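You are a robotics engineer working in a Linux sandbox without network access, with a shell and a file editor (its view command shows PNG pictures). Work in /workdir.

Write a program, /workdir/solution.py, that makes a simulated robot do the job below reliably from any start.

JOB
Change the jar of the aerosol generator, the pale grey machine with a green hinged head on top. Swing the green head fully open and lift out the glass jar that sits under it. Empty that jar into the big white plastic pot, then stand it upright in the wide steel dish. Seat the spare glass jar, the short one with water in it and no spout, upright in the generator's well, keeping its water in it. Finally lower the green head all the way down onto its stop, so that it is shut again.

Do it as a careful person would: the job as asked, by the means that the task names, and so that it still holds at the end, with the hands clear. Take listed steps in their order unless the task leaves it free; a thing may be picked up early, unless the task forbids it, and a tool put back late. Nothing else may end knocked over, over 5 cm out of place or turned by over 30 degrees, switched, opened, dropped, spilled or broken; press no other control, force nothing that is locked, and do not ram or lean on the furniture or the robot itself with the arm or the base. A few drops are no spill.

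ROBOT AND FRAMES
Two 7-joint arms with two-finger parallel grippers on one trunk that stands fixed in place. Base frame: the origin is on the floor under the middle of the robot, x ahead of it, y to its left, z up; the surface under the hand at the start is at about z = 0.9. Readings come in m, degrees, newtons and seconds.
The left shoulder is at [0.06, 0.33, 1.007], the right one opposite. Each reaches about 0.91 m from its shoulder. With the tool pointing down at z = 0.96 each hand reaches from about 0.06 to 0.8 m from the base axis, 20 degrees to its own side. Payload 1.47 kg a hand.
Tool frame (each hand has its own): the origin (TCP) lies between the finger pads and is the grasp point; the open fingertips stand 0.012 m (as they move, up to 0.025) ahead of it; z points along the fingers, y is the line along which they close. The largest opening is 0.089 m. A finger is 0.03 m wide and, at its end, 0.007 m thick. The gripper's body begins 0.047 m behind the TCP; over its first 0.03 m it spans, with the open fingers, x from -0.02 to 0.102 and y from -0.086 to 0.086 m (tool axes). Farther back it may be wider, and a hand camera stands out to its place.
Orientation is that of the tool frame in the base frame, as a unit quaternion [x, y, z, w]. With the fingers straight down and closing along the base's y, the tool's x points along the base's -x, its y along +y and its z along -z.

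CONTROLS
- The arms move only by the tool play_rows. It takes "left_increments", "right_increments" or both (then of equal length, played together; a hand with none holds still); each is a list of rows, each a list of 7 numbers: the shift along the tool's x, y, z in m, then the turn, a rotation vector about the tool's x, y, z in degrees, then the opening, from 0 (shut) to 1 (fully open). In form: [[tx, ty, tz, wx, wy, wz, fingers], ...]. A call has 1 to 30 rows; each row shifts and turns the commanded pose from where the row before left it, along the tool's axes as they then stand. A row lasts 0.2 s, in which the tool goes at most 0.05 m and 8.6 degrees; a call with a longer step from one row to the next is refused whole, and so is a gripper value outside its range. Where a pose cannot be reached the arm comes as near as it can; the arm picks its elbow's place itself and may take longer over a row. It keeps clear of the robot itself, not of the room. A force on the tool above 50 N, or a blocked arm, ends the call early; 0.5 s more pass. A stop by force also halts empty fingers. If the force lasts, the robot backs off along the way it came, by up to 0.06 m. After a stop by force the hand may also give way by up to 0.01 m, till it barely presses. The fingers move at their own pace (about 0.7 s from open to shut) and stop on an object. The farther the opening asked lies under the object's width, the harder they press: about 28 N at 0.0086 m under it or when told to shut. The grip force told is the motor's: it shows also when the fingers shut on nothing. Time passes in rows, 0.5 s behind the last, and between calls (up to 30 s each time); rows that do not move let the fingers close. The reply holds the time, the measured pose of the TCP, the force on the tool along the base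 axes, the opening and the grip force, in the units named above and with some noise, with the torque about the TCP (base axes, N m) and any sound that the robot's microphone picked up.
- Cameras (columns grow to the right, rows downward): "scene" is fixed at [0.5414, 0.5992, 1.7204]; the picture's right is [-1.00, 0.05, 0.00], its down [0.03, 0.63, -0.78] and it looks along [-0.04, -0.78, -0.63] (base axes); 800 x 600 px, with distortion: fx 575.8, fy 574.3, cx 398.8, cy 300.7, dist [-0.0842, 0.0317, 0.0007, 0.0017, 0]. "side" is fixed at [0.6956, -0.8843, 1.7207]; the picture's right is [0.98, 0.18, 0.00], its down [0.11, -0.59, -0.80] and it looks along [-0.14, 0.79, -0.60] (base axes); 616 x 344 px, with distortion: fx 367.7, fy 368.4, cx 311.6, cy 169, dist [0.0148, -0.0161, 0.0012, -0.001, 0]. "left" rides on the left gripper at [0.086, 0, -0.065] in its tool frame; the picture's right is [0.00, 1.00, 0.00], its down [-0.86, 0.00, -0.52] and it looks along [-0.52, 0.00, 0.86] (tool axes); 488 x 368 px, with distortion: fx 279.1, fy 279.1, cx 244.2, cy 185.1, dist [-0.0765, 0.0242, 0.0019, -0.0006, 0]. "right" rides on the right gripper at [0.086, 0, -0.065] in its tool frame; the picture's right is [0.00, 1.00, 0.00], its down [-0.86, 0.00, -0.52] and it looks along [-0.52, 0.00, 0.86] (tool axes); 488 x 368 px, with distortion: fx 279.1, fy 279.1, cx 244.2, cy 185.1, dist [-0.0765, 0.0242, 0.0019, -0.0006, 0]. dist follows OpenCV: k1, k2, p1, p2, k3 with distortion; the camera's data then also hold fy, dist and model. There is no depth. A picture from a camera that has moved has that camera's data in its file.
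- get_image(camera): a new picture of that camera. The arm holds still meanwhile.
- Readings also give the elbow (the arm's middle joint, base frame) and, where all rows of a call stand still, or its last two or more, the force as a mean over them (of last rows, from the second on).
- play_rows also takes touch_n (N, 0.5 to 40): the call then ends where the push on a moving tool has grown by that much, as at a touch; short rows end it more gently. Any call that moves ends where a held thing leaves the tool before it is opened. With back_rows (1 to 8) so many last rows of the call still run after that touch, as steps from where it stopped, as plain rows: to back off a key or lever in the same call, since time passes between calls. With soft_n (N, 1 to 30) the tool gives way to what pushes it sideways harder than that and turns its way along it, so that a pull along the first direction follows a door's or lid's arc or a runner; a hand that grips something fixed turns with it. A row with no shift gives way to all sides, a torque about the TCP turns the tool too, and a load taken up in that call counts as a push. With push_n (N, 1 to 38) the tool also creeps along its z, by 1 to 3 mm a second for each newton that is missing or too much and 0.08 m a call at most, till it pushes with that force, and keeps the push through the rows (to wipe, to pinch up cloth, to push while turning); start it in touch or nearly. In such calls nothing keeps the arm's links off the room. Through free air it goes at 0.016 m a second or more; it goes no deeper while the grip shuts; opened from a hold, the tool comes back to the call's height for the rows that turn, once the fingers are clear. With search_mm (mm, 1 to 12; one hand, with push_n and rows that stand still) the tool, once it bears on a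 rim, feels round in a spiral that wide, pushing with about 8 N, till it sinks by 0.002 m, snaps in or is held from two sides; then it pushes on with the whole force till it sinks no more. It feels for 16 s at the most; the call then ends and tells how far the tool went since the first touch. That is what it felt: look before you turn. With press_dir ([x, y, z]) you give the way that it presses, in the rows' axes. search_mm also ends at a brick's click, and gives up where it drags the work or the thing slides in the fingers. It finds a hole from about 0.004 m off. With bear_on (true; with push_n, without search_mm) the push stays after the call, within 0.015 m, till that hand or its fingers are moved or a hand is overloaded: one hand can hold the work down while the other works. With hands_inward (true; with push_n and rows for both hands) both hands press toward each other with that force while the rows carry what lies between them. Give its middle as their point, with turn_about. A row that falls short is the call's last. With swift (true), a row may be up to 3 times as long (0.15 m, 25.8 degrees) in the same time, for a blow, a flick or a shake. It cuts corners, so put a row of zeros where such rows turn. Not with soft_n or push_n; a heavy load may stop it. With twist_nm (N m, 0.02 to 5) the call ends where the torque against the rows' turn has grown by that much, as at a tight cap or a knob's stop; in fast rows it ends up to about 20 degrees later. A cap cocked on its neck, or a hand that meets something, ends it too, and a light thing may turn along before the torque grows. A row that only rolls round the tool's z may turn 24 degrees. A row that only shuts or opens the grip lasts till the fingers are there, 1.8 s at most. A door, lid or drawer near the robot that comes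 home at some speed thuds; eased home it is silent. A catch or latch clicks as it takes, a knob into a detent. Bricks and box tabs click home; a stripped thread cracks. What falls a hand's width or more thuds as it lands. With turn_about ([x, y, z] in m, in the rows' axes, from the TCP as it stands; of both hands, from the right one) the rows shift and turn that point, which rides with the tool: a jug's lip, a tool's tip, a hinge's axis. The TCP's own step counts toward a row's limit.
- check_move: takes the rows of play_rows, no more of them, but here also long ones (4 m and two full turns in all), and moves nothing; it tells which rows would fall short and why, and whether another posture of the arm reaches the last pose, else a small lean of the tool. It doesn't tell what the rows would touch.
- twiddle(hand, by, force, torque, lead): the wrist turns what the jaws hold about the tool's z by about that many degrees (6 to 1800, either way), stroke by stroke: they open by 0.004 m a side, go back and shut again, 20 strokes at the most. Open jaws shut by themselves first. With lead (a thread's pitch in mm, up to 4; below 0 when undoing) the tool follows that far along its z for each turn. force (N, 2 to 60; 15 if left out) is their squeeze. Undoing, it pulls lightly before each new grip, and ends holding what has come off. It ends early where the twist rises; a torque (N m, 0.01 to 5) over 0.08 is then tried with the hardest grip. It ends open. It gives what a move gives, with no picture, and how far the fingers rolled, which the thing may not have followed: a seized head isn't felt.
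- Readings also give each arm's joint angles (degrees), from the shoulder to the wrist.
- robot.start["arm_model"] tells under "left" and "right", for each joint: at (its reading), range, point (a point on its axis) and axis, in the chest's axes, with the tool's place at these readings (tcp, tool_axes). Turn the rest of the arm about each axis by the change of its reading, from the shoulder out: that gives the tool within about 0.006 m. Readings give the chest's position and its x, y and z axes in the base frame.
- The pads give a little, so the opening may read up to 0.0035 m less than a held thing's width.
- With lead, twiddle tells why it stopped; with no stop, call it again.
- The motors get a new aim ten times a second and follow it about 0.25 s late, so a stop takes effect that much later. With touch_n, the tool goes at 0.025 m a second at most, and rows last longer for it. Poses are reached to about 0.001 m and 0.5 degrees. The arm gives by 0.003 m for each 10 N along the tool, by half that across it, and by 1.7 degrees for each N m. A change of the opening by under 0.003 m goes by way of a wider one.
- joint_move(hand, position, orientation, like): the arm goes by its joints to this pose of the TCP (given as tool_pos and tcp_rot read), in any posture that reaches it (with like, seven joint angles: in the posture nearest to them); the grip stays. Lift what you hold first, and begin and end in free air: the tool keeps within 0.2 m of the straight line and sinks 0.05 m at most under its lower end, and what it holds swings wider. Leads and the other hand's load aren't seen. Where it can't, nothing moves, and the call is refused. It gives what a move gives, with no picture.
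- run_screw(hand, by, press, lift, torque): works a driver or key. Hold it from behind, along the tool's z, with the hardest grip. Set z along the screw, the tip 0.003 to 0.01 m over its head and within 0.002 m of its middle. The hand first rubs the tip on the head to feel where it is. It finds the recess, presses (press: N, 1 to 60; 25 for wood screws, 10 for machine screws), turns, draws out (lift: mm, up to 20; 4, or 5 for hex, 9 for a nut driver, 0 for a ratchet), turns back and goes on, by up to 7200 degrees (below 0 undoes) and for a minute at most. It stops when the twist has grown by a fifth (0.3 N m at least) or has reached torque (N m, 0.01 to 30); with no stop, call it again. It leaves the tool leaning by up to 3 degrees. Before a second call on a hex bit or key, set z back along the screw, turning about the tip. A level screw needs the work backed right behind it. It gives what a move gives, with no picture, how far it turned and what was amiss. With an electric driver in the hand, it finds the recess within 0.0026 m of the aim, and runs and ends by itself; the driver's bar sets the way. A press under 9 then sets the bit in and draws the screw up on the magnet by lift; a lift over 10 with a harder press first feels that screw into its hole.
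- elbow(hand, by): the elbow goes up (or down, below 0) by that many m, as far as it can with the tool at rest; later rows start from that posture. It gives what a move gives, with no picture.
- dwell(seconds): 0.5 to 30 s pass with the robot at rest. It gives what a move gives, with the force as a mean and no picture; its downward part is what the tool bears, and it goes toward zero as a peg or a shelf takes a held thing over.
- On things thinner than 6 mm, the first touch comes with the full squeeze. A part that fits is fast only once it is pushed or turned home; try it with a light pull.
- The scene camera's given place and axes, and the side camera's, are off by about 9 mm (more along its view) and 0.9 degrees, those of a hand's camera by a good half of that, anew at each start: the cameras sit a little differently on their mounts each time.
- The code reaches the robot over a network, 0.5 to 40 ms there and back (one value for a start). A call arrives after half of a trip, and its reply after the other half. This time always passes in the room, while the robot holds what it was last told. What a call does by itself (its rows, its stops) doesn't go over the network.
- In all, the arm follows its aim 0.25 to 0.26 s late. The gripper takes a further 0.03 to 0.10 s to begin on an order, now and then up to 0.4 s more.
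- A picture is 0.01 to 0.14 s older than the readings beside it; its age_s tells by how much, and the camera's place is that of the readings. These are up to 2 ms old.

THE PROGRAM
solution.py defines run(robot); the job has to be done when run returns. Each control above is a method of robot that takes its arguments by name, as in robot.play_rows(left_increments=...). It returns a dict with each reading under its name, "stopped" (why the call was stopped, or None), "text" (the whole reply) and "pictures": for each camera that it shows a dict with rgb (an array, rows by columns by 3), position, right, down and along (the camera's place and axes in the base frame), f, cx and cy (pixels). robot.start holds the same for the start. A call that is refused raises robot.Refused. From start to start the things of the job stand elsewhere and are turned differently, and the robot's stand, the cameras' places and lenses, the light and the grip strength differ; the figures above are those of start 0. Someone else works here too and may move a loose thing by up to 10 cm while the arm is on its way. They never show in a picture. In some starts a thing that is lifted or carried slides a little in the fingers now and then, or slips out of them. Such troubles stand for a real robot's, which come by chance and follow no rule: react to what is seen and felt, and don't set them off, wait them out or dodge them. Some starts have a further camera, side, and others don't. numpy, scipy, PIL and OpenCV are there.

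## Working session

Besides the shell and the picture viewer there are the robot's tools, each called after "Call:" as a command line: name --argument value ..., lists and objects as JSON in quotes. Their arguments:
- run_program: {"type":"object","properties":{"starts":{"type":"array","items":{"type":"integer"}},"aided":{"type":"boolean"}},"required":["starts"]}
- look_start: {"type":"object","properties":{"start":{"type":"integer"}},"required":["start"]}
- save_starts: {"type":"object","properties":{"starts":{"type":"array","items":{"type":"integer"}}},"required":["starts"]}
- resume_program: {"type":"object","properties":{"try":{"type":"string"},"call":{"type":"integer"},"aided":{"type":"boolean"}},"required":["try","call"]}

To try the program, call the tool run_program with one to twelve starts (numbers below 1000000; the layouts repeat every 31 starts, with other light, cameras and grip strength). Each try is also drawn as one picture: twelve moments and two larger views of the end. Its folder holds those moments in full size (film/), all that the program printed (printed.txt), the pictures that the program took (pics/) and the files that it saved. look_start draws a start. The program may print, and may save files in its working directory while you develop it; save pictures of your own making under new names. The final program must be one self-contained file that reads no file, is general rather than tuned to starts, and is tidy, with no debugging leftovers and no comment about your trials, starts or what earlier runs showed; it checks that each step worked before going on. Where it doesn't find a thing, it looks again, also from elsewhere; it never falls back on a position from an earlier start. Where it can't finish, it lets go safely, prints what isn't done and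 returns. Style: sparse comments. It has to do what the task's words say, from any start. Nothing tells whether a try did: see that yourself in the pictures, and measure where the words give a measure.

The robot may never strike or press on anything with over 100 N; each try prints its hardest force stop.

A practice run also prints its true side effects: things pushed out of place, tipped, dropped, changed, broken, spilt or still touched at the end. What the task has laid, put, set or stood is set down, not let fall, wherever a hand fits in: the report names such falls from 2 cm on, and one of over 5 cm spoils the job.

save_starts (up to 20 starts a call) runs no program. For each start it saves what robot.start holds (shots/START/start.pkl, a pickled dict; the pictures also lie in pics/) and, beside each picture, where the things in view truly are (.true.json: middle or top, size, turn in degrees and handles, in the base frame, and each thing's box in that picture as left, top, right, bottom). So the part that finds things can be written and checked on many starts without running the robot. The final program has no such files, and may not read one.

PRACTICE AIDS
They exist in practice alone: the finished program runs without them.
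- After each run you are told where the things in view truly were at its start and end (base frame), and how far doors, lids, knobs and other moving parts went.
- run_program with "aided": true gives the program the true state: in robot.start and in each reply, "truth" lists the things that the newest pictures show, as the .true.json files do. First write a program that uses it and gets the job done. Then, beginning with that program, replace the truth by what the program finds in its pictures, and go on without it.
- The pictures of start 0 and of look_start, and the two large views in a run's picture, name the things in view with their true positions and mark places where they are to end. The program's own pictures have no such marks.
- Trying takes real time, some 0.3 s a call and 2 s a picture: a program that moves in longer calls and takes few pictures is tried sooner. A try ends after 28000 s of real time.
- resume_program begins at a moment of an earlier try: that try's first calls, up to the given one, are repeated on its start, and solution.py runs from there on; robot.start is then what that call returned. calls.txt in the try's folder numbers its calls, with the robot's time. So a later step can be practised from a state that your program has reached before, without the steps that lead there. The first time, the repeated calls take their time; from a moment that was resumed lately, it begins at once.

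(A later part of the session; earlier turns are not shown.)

```bash
cd /workdir && cat src/b1_view.py src/b2_fit.py
```

```text
# ---------------------------------------------------------------- pictures

GLASS_TINT = 0.02


class View:
    """A picture with the lens distortion taken out. `mount` corrects the camera's place and is shared."""
    BORDER = 24

    def __init__(self, camera, picture, mount, hand=None):
        self.camera, self.mount = camera, mount
        self.given = (np.array(picture["position"], float), Rotation.from_matrix(
            np.c_[picture["right"], picture["down"], picture["along"]]).as_matrix())
        lens = np.array([[picture["f"], 0, picture["cx"]], [0, picture.get("fy", picture["f"]), picture["cy"]], [0, 0, 1]])
        self.lens = lens + [[0, 0, self.BORDER], [0, 0, self.BORDER], [0, 0, 0]]
        height, width = picture["rgb"].shape[:2]
        u, v = cv2.initUndistortRectifyMap(lens, np.array(picture.get("dist", [0.0] * 5), float), None, self.lens,
                                           (width + 2 * self.BORDER, height + 2 * self.BORDER), cv2.CV_32FC1)
        self.rgb = cv2.remap(picture["rgb"].astype(np.float32), u, v, cv2.INTER_CUBIC, borderMode=cv2.BORDER_REPLICATE)
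        self.rgb = self.rgb.clip(0, 255)
        self.framed = ((u > 2) & (u < width - 3) & (v > 2) & (v < height - 3)).astype(np.uint8)
        self.valid = self.framed.copy()
        if hand:
            self.mask_fingers(*hand)
        self.hand, self.fields = hand, {}

    def pose(self, mount=None):
        mount = self.mount if mount is None else mount
        p, rot = self.given
        return p + rot @ mount[:3], rot @ Rotation.from_rotvec(mount[3:]).as_matrix()

    def project(self, points, mount=None):
        p, rot = self.pose(mount)
        image = (points - p) @ (self.lens @ rot.T).T
        return image[..., :2] / np.maximum(image[..., 2:], 1e-3)

    def rays(self, pixels, mount=None):
        p, rot = self.pose(mount)
        ways = np.c_[pixels, np.ones(len(pixels))] @ (rot @ np.linalg.inv(self.lens)).T
        return p, ways / np.linalg.norm(ways, axis=1, keepdims=True)

    def at_height(self, pixels, z):
        p, ways = self.rays(pixels)
        return p + ways * (z - p[2]) / np.minimum(ways[:, 2:], -1e-3)

    def mask_fingers(self, pose, opening):
        inner, tip = opening / 2 - 0.004, tip_ahead(opening) + 0.006
        for sign in (1, -1):
            corners = [[x, sign * y, z] for x in (-0.02, 0.02) for y, z in (
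                (inner, tip), (inner + 0.016, tip), (inner + 0.036, -0.045), (inner - 0.004, -0.045))]
            outline = cv2.convexHull(self.project(pose[0] + corners @ pose[1].T).astype(np.int32))
            cv2.fillConvexPoly(self.valid, outline, 0)

    def field(self, name):
        if name not in self.fields:
            self.fields[name] = getattr(self, "_" + name)()
        return self.fields[name]

    def _dark(self):
        return -np.sqrt(self.rgb.mean(2) / np.percentile(self.rgb.mean(2), 90))

    def _balanced(self):
        grey = self.rgb.mean(2)
        low, high = np.percentile(grey[self.valid > 0], [55, 92])
        return self.rgb / np.median(self.rgb[(grey >= low) & (grey <= high) & (self.valid > 0)], 0).clip(1)

    def _green(self):
        """The blue-green of the generator's head."""
        r, g, b = np.moveaxis(self.field("balanced"), 2, 0)
        return (np.minimum(g, b) - r - np.maximum(b - g, 0)).clip(0)

    def _tint(self):
        """The faint blue-green of the jars' glass and of water."""
        return cv2.GaussianBlur(self.field("balanced") @ np.float32([-1, 0.5, 0.5]), (0, 0), 1.0)

    def _grain(self):
        """Which way the edges run, as cosine and sine of twice their angle; faint and strong edges count alike."""
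        grey = cv2.GaussianBlur(self.field("dark"), (0, 0), 0.8)
        gx, gy = (cv2.Sobel(grey, cv2.CV_32F, k, 1 - k, scale=0.125) for k in (1, 0))
        square = gx ** 2 + gy ** 2
        floor = (3 * np.median(np.sqrt(square))) ** 2
        crest = square / (cv2.dilate(square, np.ones((5, 5))) + floor)
        return np.dstack([gx ** 2 - gy ** 2, 2 * gx * gy]) * (crest / (square + 1e-12))[..., None]

    def blurred(self, name, sigma):
        if (name, sigma) not in self.fields:
            self.fields[name, sigma] = cv2.GaussianBlur(self.field(name), (0, 0), sigma)
        return self.fields[name, sigma]

    def sample(self, image, pixels):
        flat = np.ascontiguousarray(pixels, np.float32).reshape(-1, 2)
        rows = np.resize(flat, (len(flat) // 1024 + 1, 1024, 2))
        values = cv2.remap(image, rows, None, cv2.INTER_LINEAR).reshape(-1, *image.shape[2:])
        return values[:len(flat)].reshape(pixels.shape[:-1] + image.shape[2:])

    def across(self, curve):
        """A curve's pixels and its outward normals in the picture."""
        p, rot = self.pose()
        matrix = (self.lens @ rot.T).astype(np.float32)
        image = (curve.reshape(-1, 3).astype(np.float32) @ matrix.T).reshape(curve.shape)
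        point = image[..., 0, :] - matrix @ p.astype(np.float32)
        pixels = point[..., :2] / np.maximum(point[..., 2:], 1e-3)
        (ax, ay), (ox, oy) = ([image[..., k, i] - pixels[..., i] * image[..., k, 2] for i in (0, 1)] for k in (1, 2))
        scale = np.sign(ay * ox - ax * oy) / (np.hypot(ax, ay) + 1e-9)
        return pixels, np.stack([ay * scale, -ax * scale], -1)

    def edge_along(self, curve, blur):
        """How well the picture's edges follow a curve, and where the curve is in view."""
        pixels, normals = self.across(curve)
        grain = self.sample(self.blurred("grain", blur), pixels)
        x, y = normals[..., 0], normals[..., 1]
        return (grain[..., 0] * (x * x - y * y) + grain[..., 1] * 2 * x * y) * np.hypot(1, blur / 1.2), self.shows(pixels)

    def glass_inside(self, curve, blur):
        """How well a curve has glass or water on its inner side, and where the curve is in view."""
        pixels, normals = self.across(curve)
        tint, width = self.blurred("tint", blur / 2), 1.0 + blur
        step = (self.sample(tint, pixels - normals * width) - self.sample(tint, pixels + normals * width)) / GLASS_TINT
        return np.tanh(step) * np.exp(-(step / 5) ** 2), self.shows(pixels)

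    def shows(self, pixels):
        return self.sample(self.valid, pixels)

    def snap(self, name, curve, reach, least):
        """Where, across the curve, a field drops outward most steeply: pixels, normals and which were found."""
        pixels, normals = self.across(curve)
        offsets = np.arange(-reach - 1.5, reach + 1.6, 0.5)
        lines = pixels[:, None] + normals[:, None] * offsets[:, None]
        drop = -ndimage.gaussian_filter1d(self.sample(self.field(name), lines), 2.0, order=1, mode="nearest") * 2
        k = np.argmax((drop * np.exp(-0.5 * (offsets / (1.2 * reach)) ** 2))[:, 2:-2], 1) + 2
        a, b, c = (drop[np.arange(len(k)), k + i] for i in (-1, 0, 1))
        shift = offsets[k] + 0.25 * np.clip((c - a) / np.maximum(2 * b - a - c, 1e-9), -2, 2)
        return pixels + normals * shift[:, None], normals, (b > least) & (np.abs(shift) < reach)

    def _features(self):
        grey = cv2.resize(-self.field("dark"), None, fx=2, fy=2, interpolation=cv2.INTER_CUBIC)
        mask = cv2.resize(cv2.erode(self.valid, np.ones((9, 9))), grey.shape[::-1])
        sift = cv2.SIFT_create(1200, 3, 0.015, 10, 1.6, enable_precise_upscale=True)
        points, looks = sift.detectAndCompute((235 * grey).clip(0, 255).astype(np.uint8), mask)
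        return np.array([p.pt for p in points]).reshape(-1, 2) / 2 - 0.25, looks


# A curve is an array of [point, tangent, outward direction] along it.
def segment(a, b, outward, count=8):
    a, b = np.asarray(a, float), np.asarray(b, float)
    points = a + (b - a) * (np.arange(count)[:, None] + 0.5) / count
    return np.stack(np.broadcast_arrays(points, (b - a) / np.linalg.norm(b - a), outward), 1)


def circle(radius, height, count=48):
    angles = np.arange(count) * 360.0 / count
    return np.stack([heading(angles) * radius + UP * height, heading(angles + 90), heading(angles)], 1)


def placed(curve, origin, axes=np.eye(3)):
    curve = curve @ np.swapaxes(axes, -1, -2)[..., None, :, :]
    return curve + np.asarray(origin)[..., None, None, :] * [[1], [0], [0]]


def softened(errors):
    """Residuals that give little weight to outliers."""
    return np.sign(errors) * np.sqrt(np.log1p(errors ** 2))


# Edges of a finger from the middle of its pad's tip: start, end, outward direction.
FINGER_EDGES = np.array([
    [0.015, 0.003, -0.002, 0.015, 0.0065, -0.002, 0, 0, 1],
    [0.01, 0.0, -0.0018, -0.012, 0.0, -0.0018, 0, 0, 1],
    [-0.0145, 0.0, -0.004, -0.0145, 0.0, -0.028, -1, 0, 0],
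    [0.015, 0.0075, -0.004, 0.015, 0.0075, -0.014, 0, 1, 0],
    [0.015, 0.0085, -0.02, 0.015, 0.0085, -0.036, 0, 1, 0]])


def finger_outline(pose, opening):
    edges = np.concatenate([segment(*edge.reshape(3, 3), 4) for edge in FINGER_EDGES])
    edges = placed(edges, [0, opening / 2, tip_ahead(opening)])
    return placed(np.r_[edges, edges * [1, -1, 1]], *pose)


def matches(a, b):
    (pa, la), (pb, lb) = a.field("features"), b.field("features")
    if min(len(pa), len(pb)) < 2:
        return np.zeros((0, 2)), np.zeros((0, 2))
    pairs = [m for m, n in cv2.BFMatcher().knnMatch(la, lb, k=2) if m.distance < 0.78 * n.distance]
    return pa[[m.queryIdx for m in pairs]], pb[[m.trainIdx for m in pairs]]


def calibrate(views, mounts):
    """Finds how the cameras sit: rays to the same detail have to meet, and the fingers have to show where they are."""
    cameras = list(mounts)
    spread = np.ravel([[0.005] * 3 + [0.006] * 3 if c in SIDES else [0.008] * 3 + [0.012] * 3 for c in cameras])

    def mount(x, view):
        return x.reshape(-1, 6)[cameras.index(view.camera)]

    def misses(x, a, b, pa, pb):
        (oa, ra), (ob, rb) = a.rays(pa, mount(x, a)), b.rays(pb, mount(x, b))
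        na, nb = np.cross(oa - ob, rb), np.cross(oa - ob, ra)
        return (na * ra).sum(1) / np.sqrt((na ** 2).sum(1) / a.lens[0, 0] ** 2 + (nb ** 2).sum(1) / b.lens[0, 0] ** 2)

    pairs = [(a, b, *matches(a, b)) for k, a in enumerate(views) for b in views[:k]
             if np.linalg.norm(a.given[0] - b.given[0]) > 0.04]
    x = np.ravel([mounts[c] for c in cameras])
    for gate, scale, reach in ((25.0, 4.0, 0), (6.0, 1.2, 14), (2.0, 0.5, 5), (2.0, 0.4, 2.5)):
        near = [(a, b, pa[k], pb[k]) for a, b, pa, pb in pairs for k in [np.abs(misses(x, a, b, pa, pb)) < gate]
                if k.sum() > 3]
        fingers = [(view, curve[:, 0], *view.snap("dark", curve, reach, 0.03)) for view in views
                   if view.hand and reach for curve in [finger_outline(*view.hand)]]

        def errors(x):
            off = [misses(x, *pair) / scale for pair in near]
            off += [((view.project(points, mount(x, view)) - pixels) * normals).sum(1)[found] / (2 * scale)
                    for view, points, pixels, normals, found in fingers]
            return np.r_[softened(np.concatenate(off + [[]])), x / spread]

        x = least_squares(errors, x, x_scale=spread, max_nfev=10).x
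        for camera, values in zip(cameras, x.reshape(-1, 6)):
            mounts[camera][:] = values


# ---------------------------------------------------------------- shapes and their fits

GLASS_R, GLASS_H = 0.0335, 0.078
RIMS = {POT: ((0.0595, 0.13), (0.056, 0.012)), DISH: ((0.075, 0.04), (0.063, 0.012))}


def cylinder_outline(foot, axes, radius, height, eye, count=48):
    """The outline of cylinders as seen from `eye`: the far part of the top, the near part of the foot, the sides."""
    local = apply(np.swapaxes(axes, -1, -2), eye - foot)
    bearing = np.degrees(np.arctan2(local[..., 1:2], local[..., :1]))
    half = np.degrees(np.arccos(np.minimum(radius / np.hypot(local[..., :1], local[..., 1:2]), 1)))
    around = (np.arange(count) + 0.5) * 360.0 / count - 180.0
    out = heading(bearing + around)
    arcs = np.stack([out * radius + UP * height * (np.abs(around) > half)[..., None], np.cross(UP, out), out], -2)
    ups = (np.arange(count // 8) + 0.5) / (count // 8)
    out = heading(bearing + half * np.repeat([1, -1], len(ups)))
    sides = np.stack(np.broadcast_arrays(out * radius + UP * height * np.tile(ups, 2)[:, None], UP, out), -2)
    return placed(np.concatenate([arcs, sides], -3), foot, axes)


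def plate_outline(eye):
    """Edges of the head's plate between a face turned to `eye` and one turned away, in the head's frame."""
    edges = []
    for along in range(3):
        i, j = (along + 1) % 3, (along + 2) % 3
        for a, b in ((0, 0), (0, 1), (1, 0), (1, 1)):
            ends, out = PLATE.copy(), np.zeros(3)
            ends[:, i], ends[:, j], out[i], out[j] = PLATE[a, i], PLATE[b, j], 2 * a - 1, 2 * b - 1
            turned = ((eye - ends[0]) * out)[[i, j]]
            if turned.prod() < 0:
                ends -= out * PLATE_ROUNDING * (1 - np.hypot(*turned) / np.abs(turned).sum())
                ends[:, along] += [0.004, -0.004]
                edges.append(segment(*ends, out, (16, 12, 1)[along]))
    return np.concatenate(edges)


def leaning(lean):
    """Axes of jars whose tops lean by these degrees toward x and y."""
    return Rotation.from_rotvec(np.radians(vec(-lean[..., 1], lean[..., 0], 0.0)).reshape(-1, 3)).as_matrix().reshape(
        lean.shape[:-1] + (3, 3))


def pooled(results, doubt):
    """The mean support over all that is in view; `doubt` is a share of a picture counted as showing nothing."""
    return (sum((support * seen).mean(-1) for support, seen in results)
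            / (sum(seen.mean(-1) for _, seen in results) + doubt))


def support(name, views, feet, slack, axes=np.eye(3), water=WATER_LEVEL):
    """How well the pictures bear out a thing at each of these places, give or take `slack` (about 0 to 1)."""
    count = 24 if slack > 0.003 else 48
    results = []
    for view in views:
        eye = view.pose()[0]
        pixels = slack * view.lens[0, 0] / np.median(np.linalg.norm(feet + UP * 0.04 - eye, axis=-1))
        blur = float(np.clip(np.round(pixels * 2) / 2, 1.0, 8.0))
        if name in RIMS:
            results += [view.edge_along(placed(circle(*rim, count), feet), blur) for rim in RIMS[name]]
            if name == POT:
                results.append(view.edge_along(cylinder_outline(feet, axes, POT_R, POT_H, eye, count), blur))
        else:
            results.append(view.glass_inside(cylinder_outline(feet, axes, GLASS_R, GLASS_H, eye, count), blur))
            if water is not None:
                surface = feet + axes[..., 2] * np.asarray(water)[..., None]
                results.append(view.glass_inside(placed(circle(WATER_R, 0, count), surface), blur))
    return pooled(results, 0.25 * len(results) / np.sqrt(len(views)))


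def candidates(name, views, middle, reach, rng, count=4, **look):
    """The places within `reach` of `middle`, at its height, where the thing shows best: (support, foot), best first."""
    x, y = np.meshgrid(*(np.arange(-r, r + 0.004, 0.008) for r in reach), indexing="ij")
    places = middle + vec(x, y, 0.0)
    coarse = np.concatenate([support(name, views, part, 0.004, **look)
                             for part in np.array_split(places, 1 + x.size // 1500)])
    peaks = np.where(coarse == ndimage.maximum_filter(coarse, 7), coarse, -1).ravel()
    found = []
    for place in places.reshape(-1, 3)[np.argsort(-peaks)[:count]]:
        for slack in (0.0025, 0.001):
            shift, score = climb(lambda s: support(name, views, place + vec(*s.T, 0.0), slack, **look),
                                 [0, 0], [1.5 * slack] * 2, rng, 3, 40)
            place = place + vec(*shift, 0.0)
        found.append((score, place))
    return sorted(found, key=lambda item: -item[0])


def climb(score, start, spread, rng, rounds=7, count=200):
    """Random search for the best score, narrowing round the best samples."""
    best, mean, root = np.array(start, float), np.array(start, float), np.diag(spread)
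    for k in range(rounds):
        samples = np.r_[[best], mean + rng.normal(size=(count, len(mean))) @ root.T]
        scores = score(samples)
        order = np.argsort(-scores)[:count // 8]
        best, mean = samples[order[0]], samples[order].mean(0)
        scatter = np.cov(samples[order].T) + 0.1 * root @ root.T
        root = np.linalg.cholesky(scatter + 1e-14 * np.eye(len(mean)))
    return best, scores.max()


def fit_generator(views, gen, spread, reaches):
    """Fits the head's plate and the well's ring to the edges near them.

    `spread` is how sure x, y, z, yaw and angle are beforehand. Also gives how many points of each lie on an edge."""
    def frames(x):
        g = Generator(x[:3], *x[3:])
        return g.head_frame(), (g.well, g.axes)

    start = np.r_[gen.well, gen.yaw, gen.angle]
    x = start
    for reach in reaches:
        nudged = [frames(x + step) for step in np.diag(spread) * 0.01]
        rows, offsets, parts = [], [], []
        for view in views:
            for part, (origin, axes) in enumerate(frames(x)):
                eye = (view.pose()[0] - origin) @ axes
                local = cylinder_outline(np.zeros(3), np.eye(3), RING_R, RING_H, eye) if part else plate_outline(eye)
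                curve = placed(local, origin, axes)
                pixels, normals, found = view.snap("dark" if part else "green", curve, reach, 0.02)
                found &= view.shows(pixels) > 0
                if part:
                    found &= view.sample(view.blurred("green", 2.0), pixels) < 0.04
                here = view.project(curve[:, 0])
                rates = [((view.project(placed(local, *n[part])[:, 0]) - here) * normals).sum(1) for n in nudged]
                rows.append(np.transpose(rates)[found] * 100)
                offsets.append(((pixels - here) * normals).sum(1)[found])
                parts += [part] * found.sum()
        rows, offsets, change = np.concatenate(rows), np.concatenate(offsets), np.zeros(5)
        for scale in np.geomspace(reach, max(0.6, reach / 6), 6):
            weighted = rows.T / (scale ** 2 + (rows @ change - offsets) ** 2)
            change = np.linalg.solve(weighted @ rows + np.eye(5), weighted @ offsets - (x - start) / spread)
        x = x + change * spread
    return Generator(x[:3], *x[3:]), np.bincount(np.int_(parts), np.abs(rows @ change - offsets) < 1.2, 2)


def spot_head(view):
    """The shut head as the patch of its colour that is nearest its size: its middle, and how well the size fits."""
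    colour = cv2.GaussianBlur(view.field("balanced"), (0, 0), 1.0)
    mask = (view.blurred("green", 1.0) > 0.4 * colour.max(2) + 0.02) & (view.valid > 0)
    size = np.prod(np.ptp(PLATE, axis=0)[:2])
    best = None, 0.0
    for contour in cv2.findContours(mask.astype(np.uint8), cv2.RETR_EXTERNAL, cv2.CHAIN_APPROX_NONE)[0]:
        points = view.at_height(contour[:, 0], TABLE + WELL_H + PLATE[:, 2].mean())[:, :2].astype(np.float32)
        middle, sides, _ = cv2.minAreaRect(points)
        ratio = cv2.contourArea(points) / (1.2 * size)
        fit = min(ratio, 1 / (ratio + 1e-9)) * (max(sides) < 0.22)
        if fit > best[1]:
            best = np.array(middle), fit
    return best


def head_angle(view, gen):
    """Roughly how far the head is open."""
    green, scores = view.blurred("green", 2.0), []
    angles = np.arange(0.0, HEAD_OPEN + 1)
    for angle in angles:
        origin, axes = Generator(gen.well, gen.yaw, angle).head_frame()
        pixels, normals = view.across(placed(plate_outline((view.pose()[0] - origin) @ axes), origin, axes))
        scores.append(np.sum(view.sample(green, pixels - 3 * normals) - view.sample(green, pixels + 3 * normals)))
    return angles[np.argmax(scores)]


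def fit_held(view, pose, grasp, rng, standing):
    """Updates the grasp from the jar's rim and water line; gives how well each of the two shows.

    While the jar is still standing its height is known, and the water's level is measured instead."""
    azimuth = np.degrees(np.arctan2(pose[1][0, 1], -pose[1][1, 1]))
    forward, across = heading(azimuth), heading(azimuth + 90)
    tilt = np.degrees(np.arctan2(-pose[1][:, 2] @ UP, pose[1][:, 2] @ forward)) - grasp.pitch
    start = np.array([grasp.ahead, grasp.height, tilt, 0.0, grasp.level, grasp.rim])

    def parts(x, blur):
        axes = turn(across, x[:, 2])
        feet = pose[0] - apply(axes, x[:, :1] * forward + x[:, 1:2] * UP) + x[:, 3:4] * across
        rim = placed(circle(GLASS_R, 0, 64), feet + axes[..., 2] * x[:, 5:6], axes)
        water = placed(circle(WATER_R, 0, 48), feet + axes[..., 2] * x[:, 4:5])
        return [pooled([(view.glass_inside(curve, blur)[0] + 0.5 * view.edge_along(curve, blur)[0],
                         view.sample(view.framed, view.across(curve)[0]))], 0.05) for curve in (rim, water)]

    def search(origin, spread, blur):
        def score(steps):
            x = origin + steps * spread
            return sum(parts(x, blur)) - 0.12 * (1 - 1 / (1 + ((x[:, 2] - tilt) / 4) ** 2)) - (x[:, 3] / 0.006) ** 2
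        steps, best = climb(score, np.zeros(6), np.ones(6), rng, 6, 300)
        return best, origin + steps * spread

    if standing:
        free, guesses = np.array([1, 0, 0, 1, 1, 1]), [(0.0, [0.003, 0, 0, 0.001, 0.004, 0.002])]
    else:
        free = np.array([1, 1, 1, 1, 0, 0])
        guesses = [(0.0, [0.003, 0.003, 2, 0.0005, 0, 0]), (0.008, [0.005, 0.008, 7, 0.0005, 0, 0]),
                   (0.024, [0.005, 0.008, 4, 0.0005, 0, 0])]
    rough = [search(start + [0, slide, 0, 0, 0, 0], spread, 4.0)[1] for slide, spread in guesses]
    _, x = max((search(x, free * [0.0007, 0.001, 1, 0.0004, 0.0015, 0.001], 1.0) for x in rough), key=lambda r: r[0])
    grasp.ahead, grasp.height, grasp.level, grasp.rim = x[[0, 1, 4, 5]]
    grasp.pitch += tilt - x[2]
    return [part[0] for part in parts(x[None], 1.0)]
```

```bash
cd /workdir && cat src/c_hand.py src/d_plan.py
```

```text
# ---------------------------------------------------------------- one hand

class Hand:
    PARKED = np.radians([-70.0, -25.0, 0.0, 85.0, 0.0, 115.0, 0.0])

    def __init__(self, job, side):
        self.job, self.robot, self.side = job, job.robot, side
        self.arm = Arm(job.robot.start, side)
        self.fingers = 1.0
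        self.aim = self.pose
        self.parked = False
        self.grasp = None

    def read(self, name):
        return np.array(self.job.reading[f"{self.side}_{name}"], float)

    @property
    def pose(self):
        return self.read("tool_pos"), Rotation.from_quat(self.read("tcp_rot")).as_matrix()

    @property
    def q(self):
        return np.radians(self.read("joint angles"))

    @property
    def opening(self):
        return float(self.read("opening"))

    @property
    def azimuth(self):
        across = self.aim[1][:, 1]
        return float(np.degrees(np.arctan2(across[0], -across[1])))

    @property
    def foot(self):
        return self.aim[0] - self.grasp.pose(0.0, self.azimuth)[0]

    def balls(self, q=None):
        return np.c_[self.arm.balls((self.q if q is None else q)[None])[0], self.arm.radii]

    def shifted(self, shift):
        return self.aim[0] + shift, self.aim[1]

    def backed(self, distance):
        return self.shifted(-self.aim[1][:, 2] * distance)

    def call(self, control, **arguments):
        self.job.reading = control(**arguments)
        if self.grasp and self.opening < 2 * JAR_R - 0.007:
            self.grasp, self.aim = None, self.pose
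            raise Slipped
        return self.job.reading["stopped"]

    def rest(self, seconds=0.5):
        self.call(self.robot.dwell, seconds=seconds)

    def play(self, rows, **options):
        return self.call(self.robot.play_rows, **{self.side + "_increments": rows}, **options)

    def set_fingers(self, width):
        self.fingers = float(np.clip(width / MAX_OPENING, 0, 1))
        self.play([[0, 0, 0, 0, 0, 0, self.fingers]] * 3)

    def raise_elbow(self):
        if self.call(self.robot.elbow, hand=self.side, by=0.3):
            self.aim = self.pose

    def rows(self, path, step, degrees):
        count = steps_for(path, step, degrees)
        times = np.linspace(0, 1, count + 1)
        if count > 2:
            pace = np.r_[0.3, 0.7, np.ones(count - 1), 0.7, 0.3]
            times = np.r_[0, np.cumsum(pace)] / pace.sum()
        poses = [self.aim] + [path(t) for t in times[1:]]
        rows = []
        for a, b in zip(poses, poses[1:]):
            piece = line(a, b)
            parts = steps_for(piece, 0.049, 8.5)
            for k in range(parts):
                (p0, r0), (p1, r1) = piece(k / parts), piece((k + 1) / parts)
                row = [*(r0.T @ (p1 - p0)), *np.degrees(rotvec(r0.T @ r1)), self.fingers]
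                rows.append(([float(v) for v in row], (p1, r1)))
        return rows

    def move(self, path, step=0.03, degrees=6.0, touch=None):
        """Follows a path (or goes straight to a pose); tells whether it got to the end."""
        rows = self.rows(path if callable(path) else line(self.aim, path), step, degrees)
        options = {"touch_n": touch} if touch else {}
        for k in range(0, len(rows), 30):
            stopped = self.play([row for row, _ in rows[k:k + 30]], **options)
            self.aim = rows[k:k + 30][-1][1]
            p, rot = self.pose
            if (stopped or "out of reach" in self.job.reading["text"] or np.linalg.norm(p - self.aim[0]) > 0.012
                    or np.linalg.norm(rotvec(rot.T @ self.aim[1])) > 0.1):
                self.rest()
                self.aim = self.pose
                return False
        return True

    def must(self, path, **options):
        if not self.move(path, **options):
            raise Failure(f"the {self.side} arm was stopped on its way")

    def carrying(self, foot, azimuth=None):
        return self.grasp.carry(self.foot, self.azimuth, foot, self.azimuth if azimuth is None else azimuth)

    def travel(self, plan):
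        self.parked = False
        for name in ("via", "entry"):
            if not self.move((plan[name], plan[name + " axes"]), step=0.045, degrees=8.0):
                return False
            self.raise_elbow()
        return not plan["descent"] or self.move(self.shifted(-UP * plan["descent"]))


# ---------------------------------------------------------------- ways of doing each step

class Planner:
    POUR_TILT = 118.0
    STAND_OFF = 0.09

    def __init__(self, job):
        self.job, self.room, self.rng = job, job.room, job.rng

    def plans(self, hand, count, other_parked, **choices):
        other = self.job.other(hand)
        others = np.r_[other.balls(other.PARKED if other_parked and not other.parked else None), MAST_BALLS]
        choices = {name: np.broadcast_to(v, (count,) + np.shape(v)[1:]) for name, v in choices.items()}
        return Plans(hand.arm, self.room, others, np.tile(hand.q, (count, 1)), **choices)

    def travel(self, hand, goal, count, descent=0.0, other_parked=True, **choices):
        """Ways to the goal poses by a random waypoint, with the elbow raised there and over the goal."""
        entry = np.broadcast_to(goal[0] + UP * descent, (count, 3)), np.broadcast_to(goal[1], (count, 3, 3))
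        p, rot = line(hand.aim, entry)(0.5)
        noise = self.rng.normal(size=(count, 5)) * self.rng.uniform(0, 1, (count, 1))
        p[:, 2] = np.maximum(p[:, 2], self.rng.uniform(1.12, 1.3, count))
        via = (p + noise[:, :3] * [0.1, 0.12, 0.03],
               turn(UP, noise[:, 3] * 150) @ rot @ turn([0, 1, 0], noise[:, 4] * 35))
        plans = self.plans(hand, count, other_parked, descent=descent, **choices)
        plans.choices.update({"via": via[0], "via axes": via[1], "entry": entry[0], "entry axes": entry[1]})
        plans.follow(line(hand.aim, via), 1.8, leaving=True)
        plans.keep(count * 2 // 3)
        plans.raise_elbow()
        plans.follow(line((plans["via"], plans["via axes"]), (plans["entry"], plans["entry axes"])), 1.8)
        plans.keep(count // 3)
        plans.raise_elbow()
        entry = plans["entry"], plans["entry axes"]
        plans.follow(line(entry, (entry[0] - UP * descent, entry[1])))
        return plans

    def park(self, hand):
        plans = self.travel(hand, hand.arm.pose(hand.PARKED[None]), 240, other_parked=False)
        plans.extra += 0.3 * np.linalg.norm(plans.q - hand.PARKED, axis=1)
        return plans.best()

    def unwind(self, hand):
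        """A way to some free pose in which the joints are less wound up."""
        count = 450
        places = hand.arm.shoulder + self.rng.uniform([0.15, -0.2, 0.2], [0.35, 0.2, 0.35], (count, 3))
        axes = facing(self.rng.uniform(-180, 180, count), self.rng.uniform(20, 90, count))
        plans = self.travel(hand, (places, axes), count, other_parked=False)
        plans.extra += 0.5 * np.linalg.norm(plans.q - hand.PARKED, axis=1)
        return plans.best()

    def view(self, hand, pose):
        return self.travel(hand, pose, 240, other_parked=False).best()

    def head(self, stop, hand, chosen=None):
        gen = self.room.generator
        view, near = gen.view_pose(gen.angle), gen.pinch_pose(gen.angle, 0.05)
        plans = self.plans(hand, 1, False) if chosen else self.travel(hand, view, 300)
        for path in (line(view, near), line(near, gen.pinch_pose(gen.angle)), gen.swing(gen.angle, stop),
                     line(gen.pinch_pose(stop), gen.view_pose(stop))):
            plans.follow(path, ignore=("head",))
        return plans.best()

    def errand(self, name, hand, chosen=None):
        """Picking up a jar and all that is still to do with it; with `chosen`, by that grasp from close by."""
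        gen, foot = self.room.generator, self.room.feet[name]
        in_well = foot[2] > TABLE + WELL_H / 2
        if chosen:
            plans = self.plans(hand, 1, False, pick=chosen["pick"], pitch=chosen["pitch"])
            plans.follow(line(hand.aim, Grasp(chosen["pitch"]).pose(foot, chosen["pick"], 0.1)), leaving=True)
        else:
            count = 1200
            pick = gen.yaw + self.rng.uniform(-1, 1, count) * (38 if in_well else 160)
            pitch = self.rng.uniform(25, 36, count)
            plans = self.travel(hand, Grasp(pitch).pose(foot, pick, 0.1), count, 0.1, pick=pick, pitch=pitch)
        grasp = Grasp(plans["pitch"])
        plans.follow(line(grasp.pose(foot, plans["pick"], 0.1), grasp.pose(foot, plans["pick"])), ignore=(name,))
        plans.extra += 0.002 * (plans["pitch"] - 31) ** 2
        plans.keep(100)
        plans.choices.update(foot=np.tile(foot, (len(plans.q), 1)), azimuth=plans["pick"])
        self.carry(plans, foot + UP * 0.03, plans["pick"], name, low=True)
        self.carry(plans, gen.door(plans["pick"]) if in_well else above(foot), plans["pick"], name, low=True)
        plans.keep(50)
        return self.onward(plans, name)

    def holding(self, hand):
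        return self.plans(hand, 1, False, pitch=hand.grasp.pitch, foot=hand.foot[None], azimuth=hand.azimuth)

    def onward(self, plans, name):
        if name == SPARE:
            return self.seat(plans, name)
        if not self.job.emptied:
            self.pour(plans, self.room.feet[POT])
        return self.set_down(plans, self.room.feet[DISH] + UP * DISH_FLOOR, name)

    def carry(self, plans, foot, azimuth, *ignore, low=False):
        foot = np.broadcast_to(foot, plans["foot"].shape)
        path = Grasp(plans["pitch"]).carry(plans["foot"], plans["azimuth"], foot, azimuth)
        plans.follow(path, ignore=ignore, loaded=True if low else "clear")
        plans.choices.update(foot=foot, azimuth=azimuth)

    def pour(self, plans, pot):
        count = plans.branch(900)
        plans.choices.update(pour=plans["azimuth"] + self.rng.uniform(-150, 150, count),
                             aside=self.rng.uniform(-75, 75, count))
        self.carry(plans, above(pot, plans["pour"], self.STAND_OFF + JAR_R), plans["pour"], OLD)
        plans.keep(400)
        plans.raise_elbow(ignore=(OLD,), loaded=True)
        self.carry(plans, pour_foot(pot, plans["pour"], plans["aside"]), plans["pour"], OLD, low=True)
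        for a, b in ((0.0, self.POUR_TILT), (self.POUR_TILT, 0.0)):
            grasp = Grasp(plans["pitch"])
            plans.follow(lambda t: grasp.pouring(pot, plans["pour"], plans["aside"], a + (b - a) * t),
                         ignore=(OLD,), loaded=True)
            plans.keep(40)
        self.carry(plans, above(plans["foot"]), plans["pour"], OLD, low=True)

    def set_down(self, plans, place, name):
        count = plans.branch(560)
        plans.choices["down"] = plans["azimuth"] + self.rng.uniform(-170, 170, count)
        self.carry(plans, above(place, plans["down"], self.STAND_OFF), plans["down"], name)
        plans.keep(200)
        plans.raise_elbow(ignore=(name,), loaded=True)
        self.carry(plans, above(place), plans["down"], name)
        self.carry(plans, place, plans["down"], name, DISH, low=True)
        grasp = Grasp(plans["pitch"])
        left = grasp.pose(place, plans["down"], 0.1)
        plans.follow(line(grasp.pose(place, plans["down"]), left), ignore=(name, DISH))
        plans.follow(line(left, (left[0] + UP * 0.07, left[1])), ignore=(name, DISH))
        return plans.best()

    def seat(self, plans, name):
        gen = self.room.generator
        count = plans.branch(400)
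        azimuth = plans.choices["seat"] = gen.yaw + self.rng.uniform(-40, 40, count)
        self.carry(plans, gen.door(azimuth), azimuth, name)
        plans.raise_elbow(ignore=(name,), loaded=True)
        self.carry(plans, gen.well + UP * 0.03, azimuth, name, low=True)
        self.carry(plans, gen.well, azimuth, name, low=True)
        grasp = Grasp(plans["pitch"])
        plans.follow(line(grasp.pose(gen.well, azimuth), grasp.pose(gen.well, azimuth, 0.1)), ignore=(name,))
        return plans.best()
```

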